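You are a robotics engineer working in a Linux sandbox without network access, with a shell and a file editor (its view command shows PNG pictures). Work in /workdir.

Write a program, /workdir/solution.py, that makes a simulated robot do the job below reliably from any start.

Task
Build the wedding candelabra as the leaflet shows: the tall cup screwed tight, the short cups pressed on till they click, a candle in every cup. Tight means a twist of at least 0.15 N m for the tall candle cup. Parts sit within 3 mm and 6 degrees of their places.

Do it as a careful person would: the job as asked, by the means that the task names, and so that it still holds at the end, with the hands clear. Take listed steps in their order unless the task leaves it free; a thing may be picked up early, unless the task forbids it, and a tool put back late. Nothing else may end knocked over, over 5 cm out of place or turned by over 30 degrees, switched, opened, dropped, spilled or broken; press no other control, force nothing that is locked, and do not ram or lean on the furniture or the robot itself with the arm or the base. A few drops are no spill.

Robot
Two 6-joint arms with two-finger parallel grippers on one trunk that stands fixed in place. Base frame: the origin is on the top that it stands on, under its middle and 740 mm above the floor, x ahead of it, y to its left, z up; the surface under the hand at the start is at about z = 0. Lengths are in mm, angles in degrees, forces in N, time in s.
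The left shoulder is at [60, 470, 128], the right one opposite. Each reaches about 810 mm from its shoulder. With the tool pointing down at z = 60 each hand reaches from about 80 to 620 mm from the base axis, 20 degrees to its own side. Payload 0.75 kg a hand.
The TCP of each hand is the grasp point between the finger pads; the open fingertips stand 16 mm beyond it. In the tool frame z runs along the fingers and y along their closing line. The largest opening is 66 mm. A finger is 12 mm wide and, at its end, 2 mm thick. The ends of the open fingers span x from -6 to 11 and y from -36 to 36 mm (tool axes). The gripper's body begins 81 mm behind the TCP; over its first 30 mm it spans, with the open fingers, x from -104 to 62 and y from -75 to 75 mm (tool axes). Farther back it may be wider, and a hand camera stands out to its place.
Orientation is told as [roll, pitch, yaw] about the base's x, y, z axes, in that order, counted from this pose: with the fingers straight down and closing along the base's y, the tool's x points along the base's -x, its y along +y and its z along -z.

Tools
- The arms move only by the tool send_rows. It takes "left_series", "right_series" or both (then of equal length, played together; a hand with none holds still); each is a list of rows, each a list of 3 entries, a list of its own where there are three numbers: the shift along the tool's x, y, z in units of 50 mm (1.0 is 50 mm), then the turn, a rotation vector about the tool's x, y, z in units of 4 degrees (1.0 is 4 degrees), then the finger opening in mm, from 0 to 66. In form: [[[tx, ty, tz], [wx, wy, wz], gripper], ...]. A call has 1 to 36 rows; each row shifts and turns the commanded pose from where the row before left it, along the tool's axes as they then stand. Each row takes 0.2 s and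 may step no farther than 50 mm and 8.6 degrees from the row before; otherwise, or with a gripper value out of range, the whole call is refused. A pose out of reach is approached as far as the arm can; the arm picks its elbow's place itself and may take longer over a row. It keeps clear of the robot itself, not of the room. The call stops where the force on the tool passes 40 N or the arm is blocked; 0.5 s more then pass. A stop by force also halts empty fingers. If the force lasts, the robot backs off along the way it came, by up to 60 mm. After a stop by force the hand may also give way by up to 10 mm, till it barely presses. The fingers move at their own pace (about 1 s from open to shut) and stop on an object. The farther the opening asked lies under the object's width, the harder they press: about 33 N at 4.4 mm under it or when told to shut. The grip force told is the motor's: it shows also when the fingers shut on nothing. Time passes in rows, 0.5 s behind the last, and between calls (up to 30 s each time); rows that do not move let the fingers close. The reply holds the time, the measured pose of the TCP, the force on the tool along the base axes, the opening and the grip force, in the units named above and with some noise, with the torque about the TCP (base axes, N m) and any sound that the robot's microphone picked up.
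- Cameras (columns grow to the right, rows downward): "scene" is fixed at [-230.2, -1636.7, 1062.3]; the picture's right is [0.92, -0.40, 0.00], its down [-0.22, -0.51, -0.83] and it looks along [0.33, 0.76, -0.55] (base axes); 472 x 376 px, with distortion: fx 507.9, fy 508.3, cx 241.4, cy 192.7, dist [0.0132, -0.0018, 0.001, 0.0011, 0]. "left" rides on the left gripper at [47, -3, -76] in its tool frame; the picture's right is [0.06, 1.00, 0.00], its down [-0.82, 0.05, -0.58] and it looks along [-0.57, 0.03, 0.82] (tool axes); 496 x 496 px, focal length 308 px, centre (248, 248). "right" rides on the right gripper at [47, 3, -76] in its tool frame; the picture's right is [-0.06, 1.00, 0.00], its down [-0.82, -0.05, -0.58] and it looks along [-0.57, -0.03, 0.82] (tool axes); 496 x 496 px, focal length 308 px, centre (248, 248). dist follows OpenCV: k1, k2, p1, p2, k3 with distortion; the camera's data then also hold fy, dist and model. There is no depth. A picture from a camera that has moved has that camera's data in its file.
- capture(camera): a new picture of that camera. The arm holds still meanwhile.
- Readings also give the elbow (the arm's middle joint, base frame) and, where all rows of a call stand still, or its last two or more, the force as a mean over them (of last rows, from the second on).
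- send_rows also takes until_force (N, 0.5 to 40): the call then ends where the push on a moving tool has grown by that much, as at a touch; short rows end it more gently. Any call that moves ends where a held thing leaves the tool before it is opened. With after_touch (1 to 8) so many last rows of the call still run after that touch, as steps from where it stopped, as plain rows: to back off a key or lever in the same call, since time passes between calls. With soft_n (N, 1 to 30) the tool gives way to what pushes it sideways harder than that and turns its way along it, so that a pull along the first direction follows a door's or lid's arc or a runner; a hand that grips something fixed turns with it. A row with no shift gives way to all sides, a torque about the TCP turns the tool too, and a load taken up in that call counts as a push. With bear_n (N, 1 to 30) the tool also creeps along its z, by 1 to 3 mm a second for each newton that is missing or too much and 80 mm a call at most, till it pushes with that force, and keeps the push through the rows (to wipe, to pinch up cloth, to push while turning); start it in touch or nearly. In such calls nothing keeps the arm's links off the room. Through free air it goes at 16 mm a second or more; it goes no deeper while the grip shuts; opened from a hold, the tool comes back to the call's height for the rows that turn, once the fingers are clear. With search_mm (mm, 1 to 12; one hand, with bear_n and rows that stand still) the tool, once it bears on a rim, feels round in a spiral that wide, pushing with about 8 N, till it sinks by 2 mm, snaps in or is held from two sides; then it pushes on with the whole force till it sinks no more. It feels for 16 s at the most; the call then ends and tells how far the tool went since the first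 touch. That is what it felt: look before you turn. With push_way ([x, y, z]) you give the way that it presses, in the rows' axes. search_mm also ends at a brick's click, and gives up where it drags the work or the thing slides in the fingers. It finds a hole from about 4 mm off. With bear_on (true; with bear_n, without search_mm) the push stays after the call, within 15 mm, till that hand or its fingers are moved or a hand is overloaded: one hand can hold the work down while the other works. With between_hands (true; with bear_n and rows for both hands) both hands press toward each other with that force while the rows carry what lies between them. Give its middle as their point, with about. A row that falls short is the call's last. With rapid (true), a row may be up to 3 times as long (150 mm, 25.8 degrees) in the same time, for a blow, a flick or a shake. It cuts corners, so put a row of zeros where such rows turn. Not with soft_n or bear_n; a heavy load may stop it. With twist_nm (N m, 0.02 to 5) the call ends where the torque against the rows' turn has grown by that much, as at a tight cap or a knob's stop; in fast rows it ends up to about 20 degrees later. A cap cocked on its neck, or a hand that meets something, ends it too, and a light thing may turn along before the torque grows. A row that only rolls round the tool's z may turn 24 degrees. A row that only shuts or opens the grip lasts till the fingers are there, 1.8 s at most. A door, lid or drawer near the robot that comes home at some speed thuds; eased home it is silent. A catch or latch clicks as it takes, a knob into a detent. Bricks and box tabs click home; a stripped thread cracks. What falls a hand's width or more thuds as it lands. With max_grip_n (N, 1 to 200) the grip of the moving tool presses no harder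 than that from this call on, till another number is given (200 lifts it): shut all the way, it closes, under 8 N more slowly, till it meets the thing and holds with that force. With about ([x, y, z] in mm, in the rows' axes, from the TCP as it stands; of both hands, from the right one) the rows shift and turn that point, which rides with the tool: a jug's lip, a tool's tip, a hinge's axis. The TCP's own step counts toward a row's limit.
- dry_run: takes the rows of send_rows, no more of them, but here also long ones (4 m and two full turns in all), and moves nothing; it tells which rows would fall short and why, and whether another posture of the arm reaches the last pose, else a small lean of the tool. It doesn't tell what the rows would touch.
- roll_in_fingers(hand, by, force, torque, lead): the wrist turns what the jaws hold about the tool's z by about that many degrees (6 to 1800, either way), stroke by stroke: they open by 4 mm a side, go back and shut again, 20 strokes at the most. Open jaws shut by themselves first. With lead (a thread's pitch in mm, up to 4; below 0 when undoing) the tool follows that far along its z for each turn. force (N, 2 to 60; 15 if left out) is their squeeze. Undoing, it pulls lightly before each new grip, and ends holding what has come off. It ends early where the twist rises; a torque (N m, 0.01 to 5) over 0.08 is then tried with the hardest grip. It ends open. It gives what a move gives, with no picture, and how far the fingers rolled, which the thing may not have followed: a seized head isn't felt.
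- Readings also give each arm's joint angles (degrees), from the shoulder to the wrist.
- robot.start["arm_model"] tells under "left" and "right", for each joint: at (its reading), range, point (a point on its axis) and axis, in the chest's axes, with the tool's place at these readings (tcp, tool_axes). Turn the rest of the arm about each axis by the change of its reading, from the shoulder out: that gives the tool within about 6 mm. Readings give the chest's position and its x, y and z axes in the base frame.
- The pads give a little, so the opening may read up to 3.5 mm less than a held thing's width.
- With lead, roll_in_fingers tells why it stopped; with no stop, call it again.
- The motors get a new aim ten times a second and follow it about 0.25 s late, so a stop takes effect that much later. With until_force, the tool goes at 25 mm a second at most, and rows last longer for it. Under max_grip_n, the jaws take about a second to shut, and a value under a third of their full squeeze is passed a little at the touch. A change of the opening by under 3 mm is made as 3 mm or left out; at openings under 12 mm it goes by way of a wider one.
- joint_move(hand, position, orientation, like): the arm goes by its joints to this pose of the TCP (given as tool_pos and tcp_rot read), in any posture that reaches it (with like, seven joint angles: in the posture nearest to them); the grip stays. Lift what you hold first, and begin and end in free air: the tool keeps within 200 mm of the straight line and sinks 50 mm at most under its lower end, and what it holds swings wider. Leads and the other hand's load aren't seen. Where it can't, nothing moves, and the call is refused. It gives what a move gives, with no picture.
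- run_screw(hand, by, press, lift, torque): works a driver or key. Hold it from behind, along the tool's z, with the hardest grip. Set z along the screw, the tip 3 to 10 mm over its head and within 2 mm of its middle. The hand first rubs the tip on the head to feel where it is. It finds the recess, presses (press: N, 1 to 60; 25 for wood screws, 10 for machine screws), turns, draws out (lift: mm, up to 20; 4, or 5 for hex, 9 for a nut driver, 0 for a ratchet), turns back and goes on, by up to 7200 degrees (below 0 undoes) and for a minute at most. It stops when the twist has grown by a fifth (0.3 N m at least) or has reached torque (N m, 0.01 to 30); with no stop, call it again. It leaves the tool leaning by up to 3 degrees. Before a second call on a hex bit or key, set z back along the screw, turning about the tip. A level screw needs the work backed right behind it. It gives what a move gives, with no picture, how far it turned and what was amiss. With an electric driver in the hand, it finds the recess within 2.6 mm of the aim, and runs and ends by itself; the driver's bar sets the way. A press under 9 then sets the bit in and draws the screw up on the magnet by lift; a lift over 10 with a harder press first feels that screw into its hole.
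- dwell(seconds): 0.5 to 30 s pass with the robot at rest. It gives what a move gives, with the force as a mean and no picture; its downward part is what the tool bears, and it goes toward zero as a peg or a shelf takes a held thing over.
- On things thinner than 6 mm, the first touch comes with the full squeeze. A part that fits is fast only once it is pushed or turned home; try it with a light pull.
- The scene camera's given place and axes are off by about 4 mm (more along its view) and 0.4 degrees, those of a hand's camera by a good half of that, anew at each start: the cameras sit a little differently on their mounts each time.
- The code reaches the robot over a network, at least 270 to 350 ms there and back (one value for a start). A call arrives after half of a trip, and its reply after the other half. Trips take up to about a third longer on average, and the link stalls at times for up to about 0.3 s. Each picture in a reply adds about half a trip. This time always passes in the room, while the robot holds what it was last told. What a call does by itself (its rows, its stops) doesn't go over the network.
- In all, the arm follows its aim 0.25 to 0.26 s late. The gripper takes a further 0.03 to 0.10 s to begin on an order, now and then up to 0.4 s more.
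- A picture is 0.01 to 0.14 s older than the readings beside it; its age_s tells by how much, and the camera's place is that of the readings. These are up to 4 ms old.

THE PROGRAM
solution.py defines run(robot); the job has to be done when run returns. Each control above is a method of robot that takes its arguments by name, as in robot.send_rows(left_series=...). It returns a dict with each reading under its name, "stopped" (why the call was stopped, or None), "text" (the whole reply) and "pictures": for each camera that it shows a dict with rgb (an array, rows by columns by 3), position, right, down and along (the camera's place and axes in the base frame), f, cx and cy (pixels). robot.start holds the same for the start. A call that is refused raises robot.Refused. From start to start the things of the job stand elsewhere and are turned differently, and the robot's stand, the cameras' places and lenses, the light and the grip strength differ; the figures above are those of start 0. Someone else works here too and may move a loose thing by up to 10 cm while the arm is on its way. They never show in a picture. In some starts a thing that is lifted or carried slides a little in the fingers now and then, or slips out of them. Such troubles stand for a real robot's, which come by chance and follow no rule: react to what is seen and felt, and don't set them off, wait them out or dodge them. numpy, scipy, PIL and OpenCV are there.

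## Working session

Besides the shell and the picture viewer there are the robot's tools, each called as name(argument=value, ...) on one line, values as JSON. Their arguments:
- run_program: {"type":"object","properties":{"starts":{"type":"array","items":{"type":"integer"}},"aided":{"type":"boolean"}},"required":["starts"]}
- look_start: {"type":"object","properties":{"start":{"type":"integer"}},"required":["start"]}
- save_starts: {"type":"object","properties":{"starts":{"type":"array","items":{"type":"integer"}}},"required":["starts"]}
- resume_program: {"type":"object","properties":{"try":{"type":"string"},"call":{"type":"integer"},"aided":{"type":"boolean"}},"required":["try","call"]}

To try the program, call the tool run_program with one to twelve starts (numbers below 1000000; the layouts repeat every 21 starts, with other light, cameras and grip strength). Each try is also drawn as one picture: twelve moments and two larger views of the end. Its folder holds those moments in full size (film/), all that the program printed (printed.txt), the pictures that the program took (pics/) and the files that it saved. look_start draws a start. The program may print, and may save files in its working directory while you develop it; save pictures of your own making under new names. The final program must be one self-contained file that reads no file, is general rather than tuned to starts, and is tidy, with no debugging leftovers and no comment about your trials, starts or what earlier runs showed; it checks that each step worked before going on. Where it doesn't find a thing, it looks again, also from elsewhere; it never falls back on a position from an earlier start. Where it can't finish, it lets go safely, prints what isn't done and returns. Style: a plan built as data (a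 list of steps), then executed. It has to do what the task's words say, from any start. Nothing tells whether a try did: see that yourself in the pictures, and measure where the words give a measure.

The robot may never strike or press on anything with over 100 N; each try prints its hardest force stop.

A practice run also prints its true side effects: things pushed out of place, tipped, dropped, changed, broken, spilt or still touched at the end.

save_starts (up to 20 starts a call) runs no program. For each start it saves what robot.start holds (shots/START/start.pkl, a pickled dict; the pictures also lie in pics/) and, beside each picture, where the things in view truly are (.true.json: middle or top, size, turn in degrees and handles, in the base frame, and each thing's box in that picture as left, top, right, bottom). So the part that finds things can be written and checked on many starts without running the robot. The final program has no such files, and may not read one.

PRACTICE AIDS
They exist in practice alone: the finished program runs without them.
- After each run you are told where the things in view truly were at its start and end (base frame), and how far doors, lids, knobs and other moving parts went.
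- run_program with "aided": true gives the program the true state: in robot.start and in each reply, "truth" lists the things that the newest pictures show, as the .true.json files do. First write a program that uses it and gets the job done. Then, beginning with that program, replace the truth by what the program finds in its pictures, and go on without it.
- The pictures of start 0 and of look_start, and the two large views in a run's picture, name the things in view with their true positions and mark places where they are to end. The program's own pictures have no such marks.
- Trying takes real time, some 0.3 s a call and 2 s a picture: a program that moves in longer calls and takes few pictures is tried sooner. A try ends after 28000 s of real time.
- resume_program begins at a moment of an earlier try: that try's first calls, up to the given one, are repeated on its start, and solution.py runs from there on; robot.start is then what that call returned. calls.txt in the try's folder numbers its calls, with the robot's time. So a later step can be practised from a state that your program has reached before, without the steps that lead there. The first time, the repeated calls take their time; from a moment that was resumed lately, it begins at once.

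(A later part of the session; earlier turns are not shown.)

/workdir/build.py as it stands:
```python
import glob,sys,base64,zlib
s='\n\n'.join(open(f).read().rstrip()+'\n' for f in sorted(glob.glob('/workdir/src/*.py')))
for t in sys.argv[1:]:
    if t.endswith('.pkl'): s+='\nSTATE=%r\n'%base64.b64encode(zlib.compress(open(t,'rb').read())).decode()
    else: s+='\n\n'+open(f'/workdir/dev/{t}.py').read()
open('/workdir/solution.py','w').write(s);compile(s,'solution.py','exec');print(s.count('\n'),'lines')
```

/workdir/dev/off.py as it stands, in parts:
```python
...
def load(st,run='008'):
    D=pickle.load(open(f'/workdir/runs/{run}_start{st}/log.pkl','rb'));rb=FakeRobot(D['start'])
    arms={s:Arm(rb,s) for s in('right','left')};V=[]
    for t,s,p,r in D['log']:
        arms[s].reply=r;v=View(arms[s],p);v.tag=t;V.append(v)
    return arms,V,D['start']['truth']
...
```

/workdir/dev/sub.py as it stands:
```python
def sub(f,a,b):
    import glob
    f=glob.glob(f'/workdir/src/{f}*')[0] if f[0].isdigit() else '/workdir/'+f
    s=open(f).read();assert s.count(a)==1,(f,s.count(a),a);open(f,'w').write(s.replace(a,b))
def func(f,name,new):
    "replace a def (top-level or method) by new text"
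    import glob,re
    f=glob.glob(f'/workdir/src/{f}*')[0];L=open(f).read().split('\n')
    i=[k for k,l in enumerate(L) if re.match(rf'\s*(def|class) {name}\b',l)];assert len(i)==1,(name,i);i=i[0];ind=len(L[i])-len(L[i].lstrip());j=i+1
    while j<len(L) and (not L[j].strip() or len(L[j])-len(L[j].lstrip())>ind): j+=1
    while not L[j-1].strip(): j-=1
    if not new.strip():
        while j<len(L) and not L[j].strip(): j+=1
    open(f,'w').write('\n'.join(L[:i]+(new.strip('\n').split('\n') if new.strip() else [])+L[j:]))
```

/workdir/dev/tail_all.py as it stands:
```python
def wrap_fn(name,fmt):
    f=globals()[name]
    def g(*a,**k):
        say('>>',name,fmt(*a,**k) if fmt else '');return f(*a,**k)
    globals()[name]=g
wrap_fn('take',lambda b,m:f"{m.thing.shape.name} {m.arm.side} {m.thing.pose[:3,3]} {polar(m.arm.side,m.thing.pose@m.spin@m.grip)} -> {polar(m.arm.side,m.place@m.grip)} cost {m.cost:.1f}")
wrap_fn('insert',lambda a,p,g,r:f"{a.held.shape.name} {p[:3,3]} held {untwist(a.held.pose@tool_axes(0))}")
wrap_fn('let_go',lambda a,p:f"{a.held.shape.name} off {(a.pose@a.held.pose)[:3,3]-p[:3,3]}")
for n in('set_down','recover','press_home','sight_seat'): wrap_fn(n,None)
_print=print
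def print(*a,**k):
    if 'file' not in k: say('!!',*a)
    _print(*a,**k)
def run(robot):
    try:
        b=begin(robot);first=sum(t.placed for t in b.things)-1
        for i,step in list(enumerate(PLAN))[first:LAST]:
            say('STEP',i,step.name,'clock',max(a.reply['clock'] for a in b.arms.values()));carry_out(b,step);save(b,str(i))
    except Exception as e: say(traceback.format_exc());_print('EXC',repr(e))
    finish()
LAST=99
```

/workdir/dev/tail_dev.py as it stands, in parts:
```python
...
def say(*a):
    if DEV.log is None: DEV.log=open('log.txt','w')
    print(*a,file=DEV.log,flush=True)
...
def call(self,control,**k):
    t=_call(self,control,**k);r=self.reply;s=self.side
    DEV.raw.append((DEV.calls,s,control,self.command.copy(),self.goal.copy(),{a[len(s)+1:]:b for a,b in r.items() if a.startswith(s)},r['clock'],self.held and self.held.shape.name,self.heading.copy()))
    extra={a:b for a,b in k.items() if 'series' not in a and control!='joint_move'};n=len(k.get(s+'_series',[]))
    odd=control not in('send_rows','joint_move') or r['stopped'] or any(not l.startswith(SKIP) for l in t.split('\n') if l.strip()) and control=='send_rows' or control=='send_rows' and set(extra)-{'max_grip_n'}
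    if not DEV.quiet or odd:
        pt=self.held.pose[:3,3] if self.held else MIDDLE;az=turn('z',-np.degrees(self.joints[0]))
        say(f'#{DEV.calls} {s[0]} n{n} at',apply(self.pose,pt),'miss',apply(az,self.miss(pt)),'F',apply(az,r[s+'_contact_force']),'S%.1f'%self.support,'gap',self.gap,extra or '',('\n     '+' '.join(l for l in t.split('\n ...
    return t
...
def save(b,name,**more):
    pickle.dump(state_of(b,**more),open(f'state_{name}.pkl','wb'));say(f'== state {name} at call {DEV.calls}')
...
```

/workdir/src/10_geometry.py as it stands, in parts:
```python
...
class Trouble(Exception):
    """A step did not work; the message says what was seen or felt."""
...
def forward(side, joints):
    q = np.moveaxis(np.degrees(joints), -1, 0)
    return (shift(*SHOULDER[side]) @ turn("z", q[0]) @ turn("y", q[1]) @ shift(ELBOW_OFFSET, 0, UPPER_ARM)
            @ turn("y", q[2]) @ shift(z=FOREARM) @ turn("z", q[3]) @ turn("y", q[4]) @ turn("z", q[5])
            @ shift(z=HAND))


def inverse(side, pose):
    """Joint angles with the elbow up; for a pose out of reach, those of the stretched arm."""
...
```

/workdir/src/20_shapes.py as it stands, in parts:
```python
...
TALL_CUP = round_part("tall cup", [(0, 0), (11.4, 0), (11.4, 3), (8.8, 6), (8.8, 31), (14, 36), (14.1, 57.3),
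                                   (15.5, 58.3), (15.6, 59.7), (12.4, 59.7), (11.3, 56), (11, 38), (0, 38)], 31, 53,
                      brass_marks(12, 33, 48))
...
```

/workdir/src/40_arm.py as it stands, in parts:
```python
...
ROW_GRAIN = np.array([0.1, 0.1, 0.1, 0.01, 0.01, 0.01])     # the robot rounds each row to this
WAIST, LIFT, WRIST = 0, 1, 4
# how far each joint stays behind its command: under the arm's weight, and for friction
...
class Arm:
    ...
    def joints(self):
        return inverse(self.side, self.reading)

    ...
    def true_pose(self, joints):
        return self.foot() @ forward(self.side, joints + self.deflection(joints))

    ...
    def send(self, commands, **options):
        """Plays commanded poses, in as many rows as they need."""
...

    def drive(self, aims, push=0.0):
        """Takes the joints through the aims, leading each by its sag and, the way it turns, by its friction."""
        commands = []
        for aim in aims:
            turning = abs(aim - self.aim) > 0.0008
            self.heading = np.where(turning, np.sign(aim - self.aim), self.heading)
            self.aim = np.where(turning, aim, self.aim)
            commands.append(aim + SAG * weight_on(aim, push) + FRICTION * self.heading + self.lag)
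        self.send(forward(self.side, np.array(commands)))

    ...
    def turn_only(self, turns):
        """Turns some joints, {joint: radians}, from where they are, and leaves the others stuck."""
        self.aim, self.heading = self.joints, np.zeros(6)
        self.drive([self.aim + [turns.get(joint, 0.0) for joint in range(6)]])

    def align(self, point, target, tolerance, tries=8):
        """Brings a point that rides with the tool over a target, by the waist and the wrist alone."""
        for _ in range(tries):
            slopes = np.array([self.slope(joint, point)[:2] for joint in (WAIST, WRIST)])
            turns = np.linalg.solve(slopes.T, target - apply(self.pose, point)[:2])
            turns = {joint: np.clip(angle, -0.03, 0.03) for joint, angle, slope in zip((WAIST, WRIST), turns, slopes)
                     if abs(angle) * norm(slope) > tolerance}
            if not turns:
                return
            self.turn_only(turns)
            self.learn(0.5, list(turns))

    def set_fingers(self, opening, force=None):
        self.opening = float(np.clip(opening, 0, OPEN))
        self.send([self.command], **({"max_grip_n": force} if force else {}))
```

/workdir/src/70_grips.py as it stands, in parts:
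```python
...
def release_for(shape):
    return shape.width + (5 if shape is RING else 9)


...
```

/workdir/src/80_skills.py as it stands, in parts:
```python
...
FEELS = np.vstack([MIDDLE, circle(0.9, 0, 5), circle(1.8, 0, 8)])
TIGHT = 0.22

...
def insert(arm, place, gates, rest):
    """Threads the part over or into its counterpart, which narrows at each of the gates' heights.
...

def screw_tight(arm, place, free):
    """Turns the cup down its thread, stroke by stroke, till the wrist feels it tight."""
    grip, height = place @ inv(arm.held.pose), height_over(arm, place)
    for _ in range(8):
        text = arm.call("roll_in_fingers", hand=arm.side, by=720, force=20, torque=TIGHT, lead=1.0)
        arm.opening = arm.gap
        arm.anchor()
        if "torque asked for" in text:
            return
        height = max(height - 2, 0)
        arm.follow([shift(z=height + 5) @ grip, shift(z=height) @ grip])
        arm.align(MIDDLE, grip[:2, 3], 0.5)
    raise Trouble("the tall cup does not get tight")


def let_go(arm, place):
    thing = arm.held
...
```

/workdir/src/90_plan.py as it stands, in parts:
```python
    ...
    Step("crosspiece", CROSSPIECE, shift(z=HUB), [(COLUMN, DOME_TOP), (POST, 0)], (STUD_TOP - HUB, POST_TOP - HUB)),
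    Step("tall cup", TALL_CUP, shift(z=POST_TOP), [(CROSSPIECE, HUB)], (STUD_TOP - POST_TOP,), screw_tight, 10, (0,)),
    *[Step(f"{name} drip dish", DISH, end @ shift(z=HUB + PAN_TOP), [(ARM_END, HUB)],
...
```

```bash
cd /workdir; for s in 7 5 6; do echo "=== $s"; awk '/>> insert tall/{c=1} c' runs/019_start$s/log.txt | grep -v "fit\|Trace\|File\|\^\^" | sed -n '1p;7,62p' | awk '/^STEP|recover/{exit} {print}' | sed 's/miss \[[^]]*\]//; s/{.hand.*//' | cut -c1-260 | head -48; done
```

```text
=== 7
>> insert tall cup [ 358.2 -318.6  104.2] held [-0.7  0.1 49.8 -0.2  0.8 -0.1]
#394 r n1 at [ 358.2 -318.8  118.5]  F [-1.1 -0.5  1.1] S1.4 gap 28.0  
#395 r n1 at [ 358.0 -318.8  117.2]  F [-1.5  0.3  0.8] S1.0 gap 28.0  
#396 r n1 at [ 357.8 -319.0  114.1]  F [-2.1 -0.9 -0.8] S-0.5 gap 28.0  
#397 r n1 at [ 358.2 -319.3  112.0]  F [4.4 0.4 4.1] S2.9 gap 28.0  
#398 r n1 at [ 358.6 -319.1  112.0]  F [-1.5 -0.1 18.1] S17.6 gap 28.0  
#399 r n0 at [ 358.7 -319.6  107.7]  F [ 0.8  0.6 -0.1] S-0.2 gap 65.0 
     fingers rolled: 691.0 strokes: 6
#400 r n0 at [ 358.7 -319.6  107.7]  F [-0.2  0.4 -1.1] S-1.1 gap 65.0  
#401 r n20 at [ 357.6 -319.1  109.5]  F [1.1 0.6 2.0] S1.5 gap 65.0  
#402 r n1 at [ 358.0 -319.2  109.3]  F [-0.0  0.1 -1.3] S-1.5 gap 65.0  
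#403 r n1 at [ 358.4 -319.2  109.3]  F [0.6 1.0 0.5] S-0.0 gap 65.0  
#404 r n0 at [ 359.2 -319.0  106.1]  F [0.1 0.2 0.1] S-0.1 gap 45.1 
     fingers rolled: 720.0 strokes: 6
#405 r n0 at [ 359.2 -319.0  106.1]  F [ 0.4  0.1 -0.5] S-0.3 gap 45.1  
#406 r n2 at [ 357.6 -318.3  108.0]  F [ 1.2 -0.5  2.6] S2.0 gap 45.1  
#407 r n1 at [ 358.2 -319.7  107.6]  F [ 1.9 -0.6  0.7] S0.7 gap 45.1  
#408 r n1 at [ 358.5 -318.5  107.5]  F [ 2.7 -1.3  1.0] S0.2 gap 45.1  
#409 r n0 at [ 357.9 -319.3  103.0]  F [-0.6 -0.5  0.3] S0.0 gap 44.0 
     fingers rolled: 720.0 strokes: 6
#410 r n0 at [ 358.0 -319.3  103.1]  F [ 0.4  0.1 -0.3] S0.1 gap 44.0  
#411 r n2 at [ 357.7 -317.9  105.6]  F [ 1.0 -1.0  2.7] S2.2 gap 44.0  
#412 r n1 at [ 358.6 -318.8  104.5]  F [-0.3  0.8 -1.0] S-0.9 gap 44.0  
#413 r n0 at [ 352.9 -307.4  115.4]  F [-1.9  0.6  0.9] S1.4 gap 0.0 
     fingers rolled: 119.0 strokes: 2 stopped: the grip shut on nothing
#414 r n0 at [ 352.8 -307.5  115.4]  F [-0.6 -0.6 -0.6] S-0.1 gap 0.0  
#415 r n12 at [ 355.3 -312.9  113.2]  F [-8.3  5.2 21.4] S22.4 gap 0.0  
#416 r n1 at [ 355.1 -312.3  113.3]  F [-7.5  5.7  3.8] S5.1 gap 0.0  
#417 r n1 at [ 355.1 -311.6  113.4]  F [-4.8  8.8  0.5] S0.7 gap 0.0  
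#418 r n1 at [ 357.2 -313.6  113.9]  F [-1.9  6.7  0.6] S0.7 gap 0.0  
#419 r n1 at [ 357.0 -313.1  114.0]  F [-1.7  6.8  0.8] S0.5 gap 0.0  
#420 r n1 at [ 356.8 -312.6  114.2]  F [-3.0  5.5  0.9] S1.0 gap 0.0  
#421 r n1 at [ 356.8 -312.2  114.3]  F [-3.0  6.6 -0.4] S-0.1 gap 0.0  
#422 r n1 at [ 356.6 -311.7  114.4]  F [-1.7  5.7  0.1] S0.2 gap 0.0  
#423 r n1 at [ 356.6 -311.3  114.5]  F [-2.0  6.1  0.9] S0.6 gap 0.0  
#424 r n0 at [ 356.7 -311.2  114.6]  F [-4.1  4.8 -0.8] S-0.4 gap 0.0 
     fingers rolled: 0.0 strokes: 0 stopped: the jaws are shut, and hold nothing
#425 r n0 at [ 356.5 -311.2  114.7]  F [-0.8  0.7  0.4] S0.7 gap 0.0  
#426 r n2 at [ 357.1 -315.5  111.3]  F [-3.4  2.0 15.7] S16.0 gap 0.0  
#427 r n1 at [ 356.9 -314.9  111.2]  F [-0.6  4.2  2.9] S3.5 gap 0.0  
#428 r n1 at [ 356.7 -314.8  111.4]  F [-2.7  4.6 -3.2] S-2.5 gap 0.0  
#429 r n1 at [ 356.4 -314.0  111.4]  F [-1.1  5.0 -1.4] S-0.8 gap 0.0  
#430 r n1 at [ 356.1 -313.9  111.5]  F [-0.3  5.4 -2.0] S-1.6 gap 0.0  
#431 r n1 at [ 356.1 -313.3  112.1]  F [-3.9  6.5 -1.2] S-0.3 gap 0.0  
#432 r n1 at [ 356.0 -313.0  112.4]  F [-3.4  6.8 -1.7] S-1.1 gap 0.0  
#433 r n1 at [ 355.8 -312.3  112.4]  F [-1.7  7.2 -1.4] S-1.1 gap 0.0  
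#434 r n1 at [ 355.9 -312.1  112.5]  F [-1.8  7.7 -0.8] S-0.4 gap 0.0  
#435 r n0 at [ 355.7 -311.9  112.7]  F [-5.1  4.8 -1.6] S-0.8 gap 0.0 
=== 5
>> insert tall cup [ 343.4 -117.1  103.8] held [-0.8 -0.3 51.2  0.1  0.1  1.0]
#466 r n1 at [ 342.8 -117.5  119.8]  F [-4.0 -0.6 -2.0] S-1.3 gap 28.1  
#467 r n1 at [ 342.8 -117.4  119.9]  F [-2.5 -0.4 -1.8] S-1.6 gap 28.1  
#468 r n1 at [ 342.9 -117.3  120.1]  F [-2.8 -0.5 -2.5] S-2.3 gap 28.1  
#469 r n1 at [ 342.9 -117.5  118.5]  F [-3.5  0.2 -0.9] S-0.5 gap 28.1  
#470 r n1 at [ 343.3 -117.5  117.0]  F [-5.6 -0.6 -0.4] S0.1 gap 28.1  
#471 r n1 at [ 343.5 -117.6  116.9]  F [-3.3 -0.3  2.2] S2.2 gap 28.1  
#472 r n1 at [ 342.9 -118.5  112.3]  F [-6.6 -0.2 -0.1] S0.4 gap 27.8  
#473 r n1 at [ 343.9 -117.4  112.1]  F [4.4 0.4 6.9] S6.0 gap 27.8  
#474 r n1 at [ 344.3 -117.2  112.1]  F [-2.7  0.0 17.1] S16.9 gap 27.8  
#475 r n0 at [ 342.8 -118.1  116.4]  F [0.5 0.0 0.7] S0.2 gap 65.5 
     fingers rolled: 340.0 strokes: 7
#476 r n0 at [ 342.8 -118.1  116.3]  F [ 2.1 -0.3  0.9] S0.7 gap 65.5  
#477 r n21 at [ 343.1 -117.5  109.5]  F [ 2.3 -0.5  1.9] S1.4 gap 65.5  
#478 r n0 at [ 342.9 -121.5  101.9]  F [6.0 0.4 1.0] S0.4 gap 65.9 
     fingers rolled: 633.0 strokes: 5
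#479 r n0 at [ 342.9 -121.6  102.0]  F [ 0.4  0.5 -0.8] S-0.7 gap 65.9  
#480 r n21 at [ 342.3 -116.6  107.2]  F [0.7 0.3 2.9] S2.8 gap 65.9  
#481 r n1 at [ 343.4 -117.5  107.6]  F [-1.2  0.6 -1.3] S-1.0 gap 65.9  
#482 r n0 at [ 345.9 -121.0   97.4]  F [-1.8 -0.0  0.0] S0.2 gap 65.9 
     fingers rolled: 521.0 strokes: 5
#483 r n0 at [ 345.8 -121.2   97.3]  F [-0.0  0.4  0.0] S0.1 gap 65.9  
#484 r n23 at [ 346.2 -121.4   97.4]  F [ 0.1  0.8 -1.2] S-0.9 gap 65.9  
     right hand out of reach, approached as far as the arm can: row 1 (row 1: joint 6 at its end (1 is at the shoulder); short by 2.0 mm and 8.0 degrees)
#485 r n0 at [ 346.2 -121.4   97.5]  F [ 0.8  1.1 -0.5] S-0.4 gap 65.9  
!! tall cup: the right arm stopped short: out of reach
=== 6
>> insert tall cup [ 361.4 -225.0  104.2] held [ 0.4  0.0 49.3 -0.0 -0.1 -0.2]
#394 r n1 at [ 361.1 -225.0  119.0]  F [-4.1 -0.5 -3.0] S-2.3 gap 27.7  
#395 r n1 at [ 360.9 -224.6  118.1]  F [-3.1 -0.3 -0.9] S-0.8 gap 27.7  
#396 r n1 at [ 361.1 -224.5  117.6]  F [-3.7 -0.1  1.9] S2.0 gap 27.7  
#397 r n1 at [ 361.4 -225.3  117.0]  F [-5.5 -0.4  3.6] S4.1 gap 27.7  
#398 r n1 at [ 361.3 -225.4  114.6]  F [-2.4 -0.4  0.6] S0.3 gap 27.7  
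#399 r n1 at [ 361.3 -225.8  112.6]  F [-3.5 -0.3  5.4] S5.4 gap 27.7  
#400 r n1 at [ 362.3 -224.9  112.4]  F [4.7 0.8 7.7] S6.7 gap 27.7  
#401 r n1 at [ 362.4 -224.6  112.3]  F [-1.5 -0.3 19.5] S19.0 gap 27.7  
#402 r n0 at [ 362.1 -225.9  105.8]  F [ 0.1  0.1 -0.4] S-0.3 gap 65.4 
     fingers rolled: 450.0 strokes: 7
#403 r n0 at [ 361.9 -226.0  105.8]  F [2.4 0.4 0.8] S0.3 gap 65.4  
#404 r n19 at [ 359.5 -224.5  109.7]  F [ 1.6 -0.7  2.4] S1.9 gap 65.4  
#405 r n1 at [ 362.0 -225.8  109.0]  F [ 1.1 -0.1  1.6] S1.1 gap 65.4  
#406 r n1 at [ 360.6 -224.1  109.1]  F [ 0.8  0.1 -0.5] S-0.2 gap 65.4  
#407 r n1 at [ 361.8 -225.9  108.9]  F [3.5 0.3 1.1] S0.4 gap 65.4  
#408 r n1 at [ 360.6 -224.8  109.1]  F [-1.2 -0.5 -0.5] S-0.6 gap 65.4  
#409 r n1 at [ 363.1 -224.6  108.7]  F [ 3.0 -0.3  0.9] S0.4 gap 65.4  
#410 r n1 at [ 361.5 -223.6  108.3]  F [4.1 0.2 1.2] S1.2 gap 65.4  
#411 r n1 at [ 362.2 -224.9  108.3]  F [2.4 0.5 0.1] S0.3 gap 65.4  
#412 r n0 at [ 360.1 -227.6   95.3]  F [ 0.7 -0.2 -0.3] S-0.0 gap 65.4 
     fingers rolled: 720.0 strokes: 6
#413 r n0 at [ 360.1 -227.7   95.3]  F [2.9 0.1 1.7] S1.2 gap 65.4  
#414 r n2 at [ 359.5 -225.1  107.9]  F [-1.8 -0.2  2.1] S1.8 gap 65.4  
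#415 r n1 at [ 361.6 -225.0  107.4]  F [0.7 0.4 1.8] S1.3 gap 65.4  
#416 r n0 at [ 358.9 -228.7   95.5]  F [-3.3  0.1 -1.0] S-0.5 gap 65.7 
     fingers rolled: 720.0 strokes: 6
#417 r n0 at [ 359.2 -229.0   95.4]  F [ 3.2 -0.7  0.7] S0.3 gap 65.7  
#418 r n2 at [ 360.4 -226.1  105.4]  F [-2.4  0.2 -0.3] S-0.0 gap 65.7  
#419 r n1 at [ 361.7 -225.0  105.2]  F [-0.4 -0.2  0.0] S-0.3 gap 65.7  
#420 r n0 at [ 360.3 -224.3  104.3]  F [1.1 0.2 1.6] S1.4 gap 66.1 
     fingers rolled: 294.0 strokes: 4 stopped: the twist at the wrist rose to the torque asked for
#421 r n0 at [ 360.1 -224.3  104.3]  F [ 3.4 -0.5  0.4] S-0.1 gap 66.1  
>> let_go tall cup off [-1.3  0.6  0.1]
    say('STEP',i,step.name,'clock',max(a.reply['clock'] for a in b.arms.values()));carry_out(b,step);save(b,str(i))
    return mount(bench, step)
    let_go(arm, place)
    say('>>',name,fmt(*a,**k) if fmt else '');return f(*a,**k)
    arm.turn_only({})
    self.drive([self.aim + [turns.get(joint, 0.0) for joint in range(6)]])
    self.send(forward(self.side, np.array(commands)))
    text = self.call("send_rows", **{self.side + "_series": rows[first:first + 36]}, **options)
    t=_call(self,control,**k);r=self.reply;s=self.side
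    self.reply = getattr(self.robot, control)(**arguments)
    r=getattr(s._r,name)(**k);DEV.calls+=1
    return self._answer()
Refused: 66.1 is not a number from 0 to 66
```

```bash
cd /workdir; awk '/>> insert column/{c=1} c' runs/019_start4/log.txt | awk '/recover/{exit} {print}' | sed 's/gap.*//; s/ r n. at//' | cut -c1-120 | head -44; grep -A22 ">> sight_seat" runs/019_start4/log.txt | grep "fit\|look" | tail -9 | cut -c1-170
```

```text
>> insert column [ 353.1 -127.3   34.3] held [13.3 -0.0 32.7  0.1 15.1  0.1]
#203 [ 351.4 -128.6  134.7] miss [-2.1  0.3 -1.4] F [ 2.1 -0.0  1.3] S0.9 
#204 [ 352.5 -127.4  131.4] miss [-0.5  0.4  0.3] F [0.2 0.2 1.9] S1.5 
#205 [ 352.8 -126.9  126.6] miss [0.0 0.5 0.4] F [ 1.4 -0.5  1.3] S0.9 
#206 [ 352.5 -126.6  121.3] miss [0.1 0.9 0.0] F [-0.1 -0.4  1.4] S1.3 
#207 [ 353.6 -128.1  121.1] miss [-0.2 -0.9 -0.2] F [-1.4  0.2 -1.3] S-0.9 
#208 [ 352.6 -127.0  121.5] miss [-0.1  0.6  0.2] F [-0.6 -0.6 -2.0] S-1.7 
#209 [ 353.1 -128.0  121.4] miss [-0.5 -0.5  0.1] F [-4.4  0.2 -2.4] S-1.8 
#210 [ 353.1 -126.9  121.6] miss [0.3 0.3 0.3] F [-0.5  0.1 -0.5] S-0.8 
#211 [ 353.0 -126.8  120.4] miss [ 0.3  0.4 -0.9] F [-3.5  0.0 -1.7] S-1.3 
#212 [ 353.1 -126.8  117.2] miss [ 0.3  0.3 -4.1] F [-4.9  1.1 -1.6] S-1.2 
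#213 [ 352.8 -127.7  114.5] miss [-0.5 -0.1 -6.8] F [-6.5  0.3 -3.1] S-2.5 
#214 [ 353.1 -127.4  114.3] miss [-0.0 -0.1 -7.0] F [-2.8 -0.7 -0.8] S-1.0 
#215 [ 352.7 -126.7  108.9] miss [ 0.1  0.7 -3.4] F [8.5 0.2 0.2] S-0.5 
#216 [ 353.4 -125.9  107.9] miss [ 1.2  0.7 -2.4] F [ 1.0 -1.1  0.8] S0.5 
#217 [ 352.1 -127.6  108.1] miss [-0.9  0.4 -2.2] F [-5.0  0.0 -3.6] S-3.1 
#218 [ 352.7 -127.0  109.0] miss [-0.1  0.5 -1.3] F [-5.0  0.5 -2.9] S-3.0 
#219 [ 355.0 -127.9  110.2] miss [ 0.9 -1.9 -0.0] F [-4.8  0.2 -2.2] S-1.8 
#220 [ 353.6 -126.3  111.2] miss [1.1 0.3 0.9] F [-1.1  0.0 -1.0] S-0.7 
#221 [ 353.2 -127.5  112.1] miss [-0.1 -0.2  1.9] F [-5.0 -0.2 -2.9] S-2.4 
#222 [ 353.1 -127.3  109.2] miss [ 0.1 -0.0 -1.1] F [-4.2 -0.4 -1.9] S-2.0 
#223 [ 353.8 -127.2  107.9] miss [ 0.5 -0.4 -2.4] F [-5.7 -0.3 -1.9] S-1.8 
#224 [ 354.1 -126.9  107.0] miss [ 1.0 -0.4 -3.3] F [-3.8 -1.0 -1.2] S-1.4 
#225 [ 354.2 -127.2  103.6] miss [ 0.8 -0.8 -6.6] F [-5.6 -0.1 -2.1] S-1.7 
#226 [ 354.3 -127.1  103.5] miss [ 1.0 -0.8 -6.7] F [-7.8 -0.7  0.8] S0.9 
#227 [ 354.4 -127.0  103.5] miss [ 1.1 -0.8 -6.7] F [-7.1 -0.1  1.6] S1.8 
#228 [ 354.5 -127.1  103.3] miss [ 1.1 -0.9 -7.0] F [-4.5 -0.5  4.0] S3.6 
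#229 [ 354.0 -127.3   97.2] miss [  0.7  -0.7 -13.0] F [-6.8 -1.3 -0.2] S0.0 
#230 [ 354.2 -126.8   92.1] miss [ 1.2 -0.5 -1.1] F [4.3 0.1 0.7] S0.1 
#231 [ 354.5 -126.1   91.1] miss [ 1.8 -0.2  1.9] F [-2.4 -0.7  9.1] S8.6 
#232 [ 354.1 -126.8   94.0] miss [ 1.1 -0.4 -0.1] F [-1.7  1.7 -4.8] S-4.4 
#233 [ 354.6 -125.6   92.9] miss [1.6 0.7 2.9] F [-1.4 -0.1  7.7] S7.0 
#234 [ 354.4 -124.2   91.4] miss [2.5 1.8 5.4] F [-2.4  1.7 13.3] S12.5 
#235 [ 354.2 -125.1   94.5] miss [2.4 0.7 0.1] F [-2.9  0.6 -3.8] S-3.6 
#236 [ 354.0 -125.4   92.8] miss [1.2 0.2 2.3] F [-3.0 -0.2  5.2] S4.5 
#237 [ 354.0 -125.2   91.7] miss [1.3 0.4 5.3] F [-4.8 -0.8  7.4] S6.8 
#238 [ 354.4 -124.8   91.0] miss [1.9 0.4 8.5] F [-6.8 -1.5 16.6] S15.6 
#239 [ 353.7 -126.5   91.7] miss [ 1.0  0.0 -2.2] F [-0.9  2.5 -8.5] S-7.8 
#240 [ 354.1 -126.0   91.3] miss [ 1.7 -0.8  3.6] F [-4.0 -1.8 13.7] S12.7 
#241 [ 354.3 -125.9   96.7] miss [1.8 0.0 2.4] F [-4.1  1.3 -4.3] S-4.0 
#242 [ 354.2 -126.1   94.8] miss [ 2.5 -0.1  2.1] F [2.3 0.7 3.6] S2.8 
#243 [ 353.8 -126.5   92.5] miss [ 2.0 -0.1  3.8] F [-3.3  1.4  6.5] S5.8 
#244 [ 354.0 -126.3   91.2] miss [ 2.2 -0.1  6.4] F [-4.7  0.2 14.3] S13.3 
#245 [ 354.4 -126.3   96.0] miss [ 1.6 -0.3  1.9] F [-3.4  2.3 -4.6] S-4.4 
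   fit13 column q0.70 d [-0.0 -0.1 -0.0  0.1 -0.0 -0.1] at [ 303.2 -131.8  140.9] lean 0.2 yaw 70.3
   fit14 column q0.71 d [-0.1 -0.1  0.1 -0.0 -0.2 -0.0] at [ 303.2 -131.6  140.8] lean 0.2 yaw 70.3
#200 look ('bra column', [396.0, -162.0, 167.0], 45.0, 0) ('ble plinth', [360.0, -130.0, 58.0], -90.0, 0) ('rose ring', [360.0, -128.0, 43.0], -91.0, 0)
   fit15 column q0.71 d [ 0.1  0.0 -0.1 -0.0  0.1  0.0] at [ 388.2 -162.1  140.5] lean 0.3 yaw 70.3
   fit16 column q0.70 d [ 0.1  0.0 -0.1 -0.1  0.1  0.0] at [ 388.2 -162.1  140.5] lean 0.3 yaw 70.3
#202 look ('rose ring', [360.0, -128.0, 43.0], -91.0, 0) ('ble plinth', [360.0, -130.0, 58.0], -90.0, 0) ('bra column', [360.0, -130.0, 164.0], 45.0, 0)
   fit17 column q0.71 d [-0.1 -0.0  0.1  0.0 -0.1 -0.0] at [ 352.4 -129.5  137.9] lean 0.3 yaw 70.0
   fit18 column q0.70 d [-0.1 -0.0  0.1  0.0 -0.1 -0.0] at [ 352.4 -129.5  137.9] lean 0.3 yaw 70.0
   fit19 post q0.77 d [0.2 0.4 0.3 0.0 0.0 0.0] at [ 353.1 -127.3    0.3] lean 0.0 yaw 0.1
```

```bash
cd /workdir; cat mont.py; ls runs/019_start4 runs/019_start4/film | tr '\n' ' '; ls runs/019_start4/pics | tail -4; python3 - <<'E'
from PIL import Image
a=[Image.open(f'/workdir/runs/019_start4/fit{n:03d}.jpg') for n in (17,19)]
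W=sum(i.width for i in a);m=Image.new('RGB',(W,400));x=0
for i in a: m.paste(i,(x,0));x+=i.width
m.save('/workdir/view/a.png')
E
```

```text
import pickle,sys,numpy as np,cv2
def mont(ims,cols,name,scale=1):
    h=max(i.shape[0] for i in ims);w=max(i.shape[1] for i in ims)
    rows=(len(ims)+cols-1)//cols
    M=np.zeros((rows*h,cols*w,3),np.uint8)
    for k,i in enumerate(ims):
        M[k//cols*h:k//cols*h+i.shape[0],k%cols*w:k%cols*w+i.shape[1]]=i
    if scale!=1: M=cv2.resize(M,None,fx=scale,fy=scale,interpolation=cv2.INTER_CUBIC)
    cv2.imwrite(name,M[:,:,::-1])
if __name__=='__main__':
    for cam in ['scene','right']:
      for part in range(2):
        ims=[]
        for s in range(part*10,part*10+10):
            d=pickle.load(open(f'shots/{s}/start.pkl','rb'))
            im=d['pictures'][cam]['rgb'].copy()
            cv2.putText(im,str(s),(5,20),0,0.7,(255,255,0),2)
            ims.append(im)
        mont(ims,4,f'view/{cam}{part}.png')
runs/019_start4: calls.txt film film.png fit001.jpg fit002.jpg fit003.jpg fit004.jpg fit005.jpg fit006.jpg fit007.jpg fit008.jpg fit009.jpg fit010.jpg fit011.jpg fit012.jpg fit013.jpg fit014.jpg fit015.jpg fit016.jpg fit017.jpg fit018.jpg fit019.jpg log.txt pics printed.txt raw.pkl solution.py state_0.pkl state_survey.pkl  runs/019_start4/film: 00_0s.png 01_21s.png 02_43s.png 03_61s.png 04_90s.png 05_113s.png 06_148s.png 07_180s.png 08_263s.png 09_308s.png 10_383s.png 11_444s.png 233_right.json
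233_right.png
235_right.json
235_right.png
```

View /workdir/view/a.png

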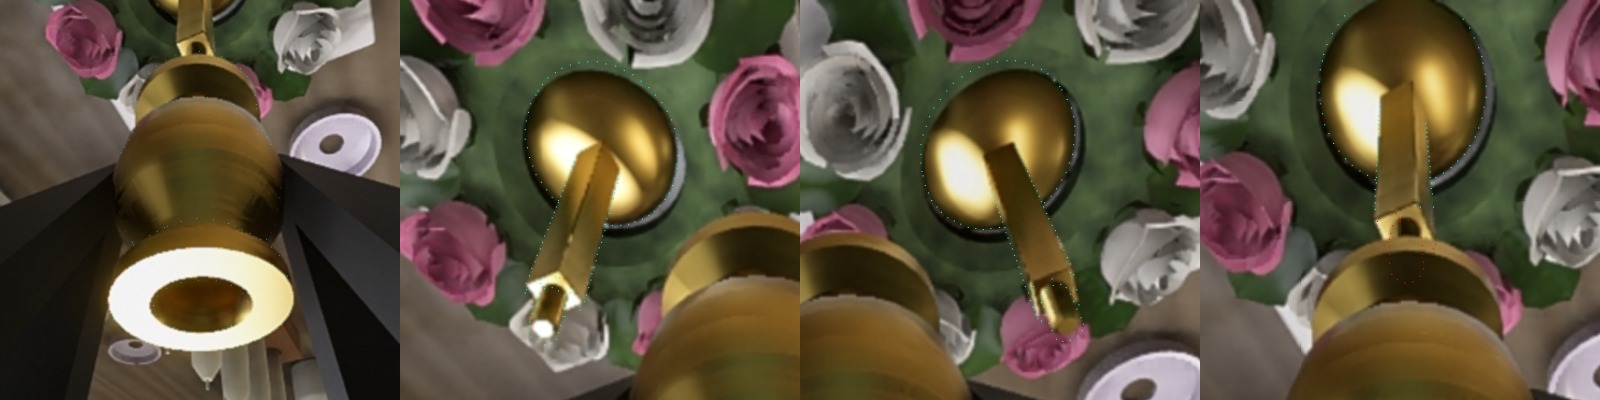

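```bash
cd /workdir; python3 - <<'E'
import pickle
d=pickle.load(open('shots/0/start.pkl','rb'));print([j['range'] for j in d['arm_model']['right']['joints']] if isinstance(d['arm_model']['right'],dict) and 'joints' in d['arm_model']['right'] else str(d['arm_model']['right'])[:900])
import sys;sys.path.insert(0,'/workdir/dev')
from sub import *
sub('40','''    def drive(self, aims, push=0.0):''','''    def drive(self, aims, push=0.0, **options):''')
sub('40','''        self.send(forward(self.side, np.array(commands)))''','''        self.send(forward(self.side, np.array(commands)), **options)''')
sub('40','''    def align(self''','''    def roll_to(self, degrees, **options):
        """Turns the last joint alone."""
        aims = np.tile(self.aim, (int(abs(degrees - np.degrees(self.aim[ROLL])) / 8.2) + 1, 1))
        aims[:, ROLL] = np.linspace(self.aim[ROLL], np.radians(degrees), len(aims) + 1)[1:]
        self.goal = self.true_pose(aims[-1])
        self.drive(aims, **options)

    def align(self''')
sub('40','WAIST, LIFT, WRIST = 0, 1, 4','WAIST, LIFT, WRIST, ROLL = 0, 1, 4, 5')
func('80','screw_tight','''
def screw_tight(arm, place, free):
    """Turns the cup down its thread, stroke by stroke, till the wrist feels it tight."""
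    arm.turn_only({})
    for _ in range(14):
        try:
            arm.roll_to(45, twist_nm=TIGHT)
            arm.roll_to(STROKE, twist_nm=TIGHT)
        except Trouble:
            return
        arm.set_fingers(release_for(TALL_CUP))
        arm.roll_to(-STROKE)
        arm.set_fingers(0)
        arm.roll_to(-45, twist_nm=TIGHT)
    raise Trouble("the tall cup does not get tight")
''')
sub('80','TIGHT = 0.22','TIGHT, STROKE = 0.22, 135')
sub('dev/tail_dev.py',"""'gap',self.gap,""","""'gap',self.gap,('q6 %.1f cmd %.1f Mz %.2f'%(np.degrees(self.joints[5]),np.degrees(inverse(s,self.command)[5]),r[s+'_moment'][2]) if self.held and self.held.shape is TALL_CUP else ''),""")
E
sed -i 's/^LAST=99/LAST=4/' dev/tail_all.py; grep "== state 2" runs/019_start{2,5,6,7}/log.txt; python3 build.py tail_dev tail_all runs/019_start7/state_2.pkl
```

```text
{'at': [2.68, -14.96, 0.0, 98.89, -0.09, 96.6, 2.6], 'range': [[-175.0, 175.0], [-104.0, 70.0], [0.0, 0.0], [2.0, 178.0], [-175.0, 175.0], [-105.0, 126.0], [-175.0, 175.0]], 'point': [[60.0, -470.0, -48.0], [60.0, -470.0, 0.0], [60.0, -470.0, 0.0], [40.1, -470.9, 305.2], [238.8, -461.6, 326.4], [338.1, -457.0, 336.9], [337.2, -457.2, 232.2]], 'axis': [[0.0, 0.0, 1.0], [-0.0467, 0.9989, 0.0], [0.0, 0.0, 0.0], [-0.0467, 0.9989, 0.0], [0.9933, 0.0464, 0.1056], [-0.0465, 0.9989, -0.0016], [-0.0092, -0.002, -1.0]], 'slides': [False, False, False, False, False, False, False], 'tcp': [336.4, -457.4, 137.2], 'tool_axes': [[-1.0, -0.0004, 0.0084], [-0.0004, 1.0, -0.002], [-0.0084, -0.002, -1.0]]}
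runs/019_start2/log.txt:== state 2 at call 366
runs/019_start5/log.txt:== state 2 at call 441
runs/019_start6/log.txt:== state 2 at call 367
runs/019_start7/log.txt:== state 2 at call 369
1654 lines
```

resume_program(try="019_start7", call=369, aided=true)

```text
start 7: the program ran to its end; ended at 783 s after 89 calls; force stops 0; side effects: none; picture: runs/020_start7/film.png
truly, at the start (base frame, mm): marble plinth middle [354.0, -316.0, 58.0], turned -93.0 degrees; rose ring middle [455.0, -515.0, 19.0], turned -90.0 degrees; candelabra column middle [175.0, -707.0, 28.0], turned -132.0 degrees; candelabra crosspiece middle [278.0, -538.0, 18.0], turned -64.0 degrees; drip dish middle [255.0, -171.0, 7.0], turned -10.0 degrees; drip dish middle [258.0, -24.0, 7.0], turned 98.0 degrees; drip dish middle [102.0, -201.0, 7.0], turned -68.0 degrees; drip dish middle [41.0, -109.0, 7.0], turned 171.0 degrees; dinner candle middle [468.0, -182.0, 63.0], turned -80.0 degrees; dinner candle middle [459.0, -132.0, 63.0], turned -80.0 degrees; dinner candle middle [450.0, -83.0, 63.0], turned -80.0 degrees; dinner candle middle [441.0, -34.0, 63.0], turned -80.0 degrees; dinner candle middle [433.0, 15.0, 63.0], turned -80.0 degrees; tall candle cup middle [521.0, -651.0, 30.0], turned -31.0 degrees; short candle cup middle [154.0, -349.0, 20.0], turned -20.0 degrees; short candle cup middle [227.0, -272.0, 20.0], turned 74.0 degrees
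truly, at the end (base frame, mm): marble plinth middle [356.0, -314.0, 58.0], turned -93.0 degrees; rose ring middle [356.0, -312.0, 43.0], turned -94.0 degrees; candelabra column middle [355.0, -313.0, 62.0], turned -52.0 degrees; candelabra crosspiece middle [355.0, -313.0, 108.0], turned -3.0 degrees; drip dish middle [255.0, -171.0, 7.0], turned -10.0 degrees; drip dish middle [258.0, -24.0, 7.0], turned 98.0 degrees; drip dish middle [102.0, -201.0, 7.0], turned -68.0 degrees; drip dish middle [41.0, -109.0, 7.0], turned 171.0 degrees; dinner candle middle [468.0, -182.0, 63.0], turned -80.0 degrees; dinner candle middle [459.0, -132.0, 63.0], turned -80.0 degrees; dinner candle middle [450.0, -83.0, 63.0], turned -80.0 degrees; dinner candle middle [441.0, -34.0, 63.0], turned -80.0 degrees; dinner candle middle [433.0, 15.0, 63.0], turned -80.0 degrees; tall candle cup middle [356.0, -314.0, 135.0], turned -11.0 degrees; short candle cup middle [154.0, -349.0, 20.0], turned -20.0 degrees; short candle cup middle [385.0, -556.0, 20.0], turned 4.0 degrees
```

```bash
cd /workdir; awk '/>> insert tall/{c=1} c' runs/020_start7/log.txt | grep -v "fit\|Trace\|File\|\^\^" | sed -n '1p;9,100p' | grep -v "^ *$" | sed 's/miss \[[^]]*\]//; s/{.twist.*//; s/ r n[0-9]* at//' | cut -c1-220
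```

```text
>> insert tall cup [ 358.3 -318.7  104.2] held [ 1.3 -0.8 50.4  1.0 -0.3  0.2]
#396 [ 358.1 -319.4  114.4]  F [-1.7  0.0 -1.2] S-1.0 gap 28.8 q6 -3.7 cmd -3.7 Mz 0.02  
#397 [ 357.6 -319.2  112.3]  F [-5.1 -0.7  1.2] S2.1 gap 28.6 q6 -3.6 cmd -3.7 Mz -0.04  
#398 [ 359.3 -318.7  112.0]  F [ 5.7 -1.5  5.9] S4.7 gap 28.6 q6 -2.9 cmd -3.3 Mz -0.03  
#399 [ 359.6 -318.8  111.9]  F [ 1.3 -0.9 20.6] S19.8 gap 28.6 q6 -2.9 cmd -3.3 Mz -0.12  
#400 [ 359.7 -318.8  112.0]  F [ 1.7 -0.1  1.4] S1.8 gap 28.6 q6 -2.9 cmd -2.9 Mz -0.03  
#401 [ 359.1 -318.7  112.1]  F [-1.2 -0.0 -7.3] S-7.0 gap 28.6 q6 44.9 cmd 45.2 Mz 0.01 
#402 [ 358.6 -317.8  111.6]  F [-1.2 -0.3  0.6] S1.0 gap 28.6 q6 135.1 cmd 135.2 Mz 0.06 
#403 [ 358.5 -317.4  111.7]  F [1.0 0.5 0.1] S-0.4 gap 40.6 q6 135.1 cmd 135.2 Mz -0.01  
#404 [ 361.6 -317.9  112.4]  F [ 1.1 -0.6 -1.0] S-1.2 gap 40.6 q6 -134.8 cmd -135.2 Mz -0.02  
#405 [ 361.4 -318.2  112.5]  F [-0.8  0.5  0.9] S1.6 gap 28.8 q6 -135.1 cmd -135.2 Mz -0.03  
#406 [ 359.7 -320.2  112.3]  F [-2.5 -0.6 -1.0] S-0.4 gap 28.6 q6 -45.2 cmd -44.8 Mz 0.02 
#407 [ 357.4 -318.4  112.0]  F [1.4 0.8 0.2] S-0.7 gap 28.6 q6 45.0 cmd 45.2 Mz 0.04 
#408 [ 359.1 -316.1  111.8]  F [ 0.0 -0.7  0.9] S0.8 gap 28.3 q6 134.6 cmd 135.2 Mz 0.04 
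#409 [ 359.1 -315.9  112.0]  F [-1.7  0.9 -1.4] S-0.8 gap 40.3 q6 135.1 cmd 135.2 Mz -0.01  
#410 [ 362.1 -317.3  113.0]  F [2.9 0.1 1.8] S1.1 gap 40.3 q6 -134.6 cmd -135.2 Mz -0.02  
#411 [ 362.2 -318.5  112.9]  F [ 0.8 -0.0 -1.1] S-1.2 gap 28.3 q6 -135.3 cmd -135.2 Mz -0.02  
#412 [ 359.0 -320.3  112.6]  F [-2.6 -0.6  0.8] S0.5 gap 28.0 q6 -45.3 cmd -44.8 Mz 0.07 
#413 [ 357.4 -318.1  112.6]  F [-2.0  0.9 -1.1] S-1.1 gap 28.0 q6 44.7 cmd 45.2 Mz 0.03 
#414 [ 359.1 -316.5  112.6]  F [ 1.3  0.3 -0.7] S-1.2 gap 28.0 q6 134.9 cmd 135.2 Mz 0.03 
#415 [ 359.1 -316.3  112.7]  F [-2.2  0.3 -1.5] S-0.9 gap 39.8 q6 135.2 cmd 135.2 Mz 0.03  
#416 [ 362.1 -317.2  113.3]  F [0.5 0.1 0.7] S0.3 gap 39.8 q6 -134.7 cmd -135.2 Mz 0.01  
#417 [ 361.8 -318.2  113.5]  F [-3.2 -0.3 -0.4] S0.2 gap 29.1 q6 -135.0 cmd -135.2 Mz 0.01  
#418 [ 359.6 -320.3  113.0]  F [-6.0 -1.1  2.5] S3.7 gap 29.1 q6 -44.9 cmd -44.8 Mz 0.00 
#419 [ 357.4 -317.9  112.7]  F [ 0.7  1.2 -0.6] S-1.6 gap 29.1 q6 44.8 cmd 45.2 Mz 0.06 
#420 [ 359.6 -315.5  112.8]  F [ 2.9  0.7 -0.1] S-0.6 gap 29.1 q6 134.8 cmd 135.2 Mz 0.07 
#421 [ 359.6 -315.7  112.9]  F [-0.7  0.6 -2.4] S-1.9 gap 40.3 q6 135.0 cmd 135.2 Mz -0.01  
#422 [ 361.7 -317.7  113.4]  F [ 1.1 -0.3  0.3] S-0.0 gap 40.3 q6 -134.9 cmd -135.2 Mz 0.01  
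#423 [ 361.4 -317.6  113.4]  F [-0.9  0.1  0.2] S0.7 gap 28.0 q6 -135.2 cmd -135.2 Mz 0.00  
#424 [ 359.8 -319.7  113.1]  F [-2.1  0.2  1.0] S1.5 gap 28.0 q6 -45.2 cmd -44.8 Mz 0.02 
#425 [ 357.9 -317.9  112.9]  F [-2.0  0.4  0.1] S-0.3 gap 28.0 q6 44.8 cmd 45.2 Mz 0.05 
#426 [ 359.2 -316.0  113.0]  F [-0.7  0.6  0.3] S0.2 gap 28.0 q6 134.7 cmd 135.2 Mz 0.04 
#427 [ 359.4 -316.2  113.1]  F [-2.4  0.1 -0.4] S-0.0 gap 39.8 q6 134.8 cmd 135.2 Mz 0.02  
#428 [ 361.6 -316.6  113.4]  F [ 1.1 -0.7  0.9] S0.5 gap 39.8 q6 -134.4 cmd -135.2 Mz 0.00  
#429 [ 361.8 -318.0  113.2]  F [-0.7 -0.8  0.7] S0.8 gap 29.4 q6 -134.9 cmd -135.2 Mz -0.02  
#430 [ 359.6 -320.1  113.2]  F [-4.4  0.2 -2.0] S-0.8 gap 29.4 q6 -45.1 cmd -44.8 Mz 0.00 
#431 [ 357.6 -317.9  112.7]  F [0.5 0.6 1.3] S0.6 gap 29.4 q6 44.7 cmd 45.2 Mz 0.06 
#432 [ 359.6 -315.7  112.8]  F [1.1 0.3 0.5] S0.2 gap 29.4 q6 134.6 cmd 135.2 Mz 0.03 
#433 [ 359.7 -316.0  112.9]  F [-1.2  0.4  0.4] S0.8 gap 40.3 q6 134.8 cmd 135.2 Mz -0.01  
#434 [ 361.7 -316.7  113.6]  F [2.1 0.8 0.9] S0.3 gap 40.3 q6 -134.9 cmd -135.2 Mz 0.03  
#435 [ 361.1 -317.4  113.5]  F [0.9 0.3 0.3] S-0.1 gap 28.0 q6 -135.0 cmd -135.2 Mz -0.04  
#436 [ 359.6 -319.4  113.4]  F [-4.1  0.5 -0.2] S0.6 gap 28.0 q6 -45.4 cmd -44.8 Mz 0.01 
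#437 [ 357.7 -317.8  113.0]  F [0.4 0.1 1.4] S0.5 gap 28.0 q6 44.8 cmd 45.2 Mz 0.01 
#438 [ 359.5 -316.2  112.9]  F [-0.0  0.1 -0.2] S0.1 gap 28.0 q6 135.0 cmd 135.2 Mz 0.06 
#439 [ 359.5 -316.0  113.1]  F [-2.0 -0.2 -1.7] S-1.0 gap 40.0 q6 135.3 cmd 135.2 Mz 0.04  
#440 [ 362.0 -317.4  113.3]  F [3.8 0.2 1.8] S0.9 gap 40.0 q6 -134.7 cmd -135.2 Mz -0.04  
#441 [ 361.9 -317.8  113.2]  F [2.8 1.3 0.8] S0.5 gap 29.4 q6 -135.1 cmd -135.2 Mz 0.05  
#442 [ 359.5 -320.0  113.0]  F [-4.2  0.1 -1.2] S-0.3 gap 29.4 q6 -45.2 cmd -44.8 Mz 0.03 
#443 [ 357.7 -317.8  112.8]  F [-4.1  0.6  1.2] S1.4 gap 29.4 q6 44.9 cmd 45.2 Mz 0.03 
#444 [ 359.2 -315.9  112.7]  F [ 0.8 -0.4  0.0] S-0.1 gap 29.4 q6 134.7 cmd 135.2 Mz 0.06 
#445 [ 359.2 -316.1  113.0]  F [-2.2  0.1 -1.7] S-1.0 gap 40.3 q6 134.9 cmd 135.2 Mz 0.03  
#446 [ 362.1 -317.8  113.5]  F [ 0.7 -0.1 -0.4] S-0.3 gap 40.3 q6 -134.6 cmd -135.2 Mz -0.01  
#447 [ 362.0 -318.2  113.5]  F [ 1.5 -0.7  0.7] S0.6 gap 28.3 q6 -135.0 cmd -135.2 Mz 0.03  
#448 [ 359.7 -320.2  113.3]  F [-6.7 -0.5 -0.1] S1.3 gap 28.3 q6 -45.1 cmd -44.8 Mz 0.03 
#449 [ 357.2 -317.8  112.9]  F [-0.1  0.6 -0.4] S-0.6 gap 28.3 q6 37.3 cmd 45.2 Mz -0.17 
     stopped in row 11 (right hand): the torque grew by the amount asked; the commanded pose is now the measured one
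#450 [ 357.2 -317.9  112.9]  F [0.2 0.9 0.2] S0.6 gap 28.0 q6 37.1 cmd 37.3 Mz -0.04  
>> let_go tall cup off [-1.1  0.9  8.6]
#451 [ 357.2 -317.9  112.9]  F [ 0.3 -0.6 -0.1] S0.4 gap 28.0 q6 37.1 cmd 37.1 Mz -0.01  
#452 [ 356.9 -317.9  112.9]  F [-0.7 -0.2 -2.0] S-1.6 gap 40.0 q6 37.1 cmd 37.1 Mz -0.02  
#453 [ 357.6 -317.3  203.7]  F [-0.8  0.0 -4.0] S-3.4 gap 40.0   
#454 look ('ble plinth', [356.0, -314.0, 58.0], -93.0, 0) ('candle cup', [356.0, -314.0, 135.0], -11.0, 0) ('bra column', [355.0, -313.0, 62.0], -52.0, 0)
#455 [ 291.8 -387.4  276.0]  F [3.6 0.9 2.7] S0.8 gap 40.0   
#456 look ('ble plinth', [356.0, -314.0, 58.0], -93.0, 0) ('candle cup', [356.0, -314.0, 135.0], -11.0, 0) ('bra column', [355.0, -313.0, 62.0], -52.0, 0)
#457 [ 262.6 -329.4  274.2]  F [-3.3 -1.2 -4.3] S-1.9 gap 40.0   
#458 look ('bra column', [355.0, -313.0, 62.0], -52.0, 0) ('crosspiece', [355.0, -313.0, 108.0], -3.0, 0) ('ble plinth', [356.0, -314.0, 58.0], -93.0, 0)
== state 3 at call 458
```

```bash
cd /workdir; cat > dev/tail_tw.py <<'E'
_st=screw_tight
def screw_tight(arm,place,free):
    _st(arm,place,free)
    q=np.degrees(arm.joints[5]);say('TEST')
    for d in list(np.arange(.5,4.1,.5))+[5,6,8,10,14,20]: arm.roll_to(q+d)
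    arm.turn_only({})
E
python3 build.py tail_dev tail_all tail_tw runs/019_start7/state_2.pkl
```

```text
1662 lines
```

resume_program(try="019_start7", call=369, aided=true)

```text
start 7: the program ran to its end; ended at 803 s after 107 calls; force stops 0; side effects: none; picture: runs/021_start7/film.png
truly, at the start (base frame, mm): marble plinth middle [354.0, -316.0, 58.0], turned -93.0 degrees; rose ring middle [455.0, -515.0, 19.0], turned -90.0 degrees; candelabra column middle [175.0, -707.0, 28.0], turned -132.0 degrees; candelabra crosspiece middle [278.0, -538.0, 18.0], turned -64.0 degrees; drip dish middle [255.0, -171.0, 7.0], turned -10.0 degrees; drip dish middle [258.0, -24.0, 7.0], turned 98.0 degrees; drip dish middle [102.0, -201.0, 7.0], turned -68.0 degrees; drip dish middle [41.0, -109.0, 7.0], turned 171.0 degrees; dinner candle middle [468.0, -182.0, 63.0], turned -80.0 degrees; dinner candle middle [459.0, -132.0, 63.0], turned -80.0 degrees; dinner candle middle [450.0, -83.0, 63.0], turned -80.0 degrees; dinner candle middle [441.0, -34.0, 63.0], turned -80.0 degrees; dinner candle middle [433.0, 15.0, 63.0], turned -80.0 degrees; tall candle cup middle [521.0, -651.0, 30.0], turned -31.0 degrees; short candle cup middle [154.0, -349.0, 20.0], turned -20.0 degrees; short candle cup middle [227.0, -272.0, 20.0], turned 74.0 degrees
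truly, at the end (base frame, mm): marble plinth middle [355.0, -314.0, 58.0], turned -94.0 degrees; rose ring middle [356.0, -313.0, 43.0], turned -94.0 degrees; candelabra column middle [355.0, -313.0, 62.0], turned -53.0 degrees; candelabra crosspiece middle [355.0, -314.0, 108.0], turned -3.0 degrees; drip dish middle [255.0, -171.0, 7.0], turned -10.0 degrees; drip dish middle [258.0, -24.0, 7.0], turned 98.0 degrees; drip dish middle [102.0, -201.0, 7.0], turned -68.0 degrees; drip dish middle [41.0, -109.0, 7.0], turned 171.0 degrees; dinner candle middle [468.0, -182.0, 63.0], turned -80.0 degrees; dinner candle middle [459.0, -132.0, 63.0], turned -80.0 degrees; dinner candle middle [450.0, -83.0, 63.0], turned -80.0 degrees; dinner candle middle [441.0, -34.0, 63.0], turned -80.0 degrees; dinner candle middle [433.0, 15.0, 63.0], turned -80.0 degrees; tall candle cup middle [355.0, -314.0, 135.0], turned -7.0 degrees; short candle cup middle [154.0, -349.0, 20.0], turned -20.0 degrees; short candle cup middle [385.0, -556.0, 20.0], turned 4.0 degrees
```

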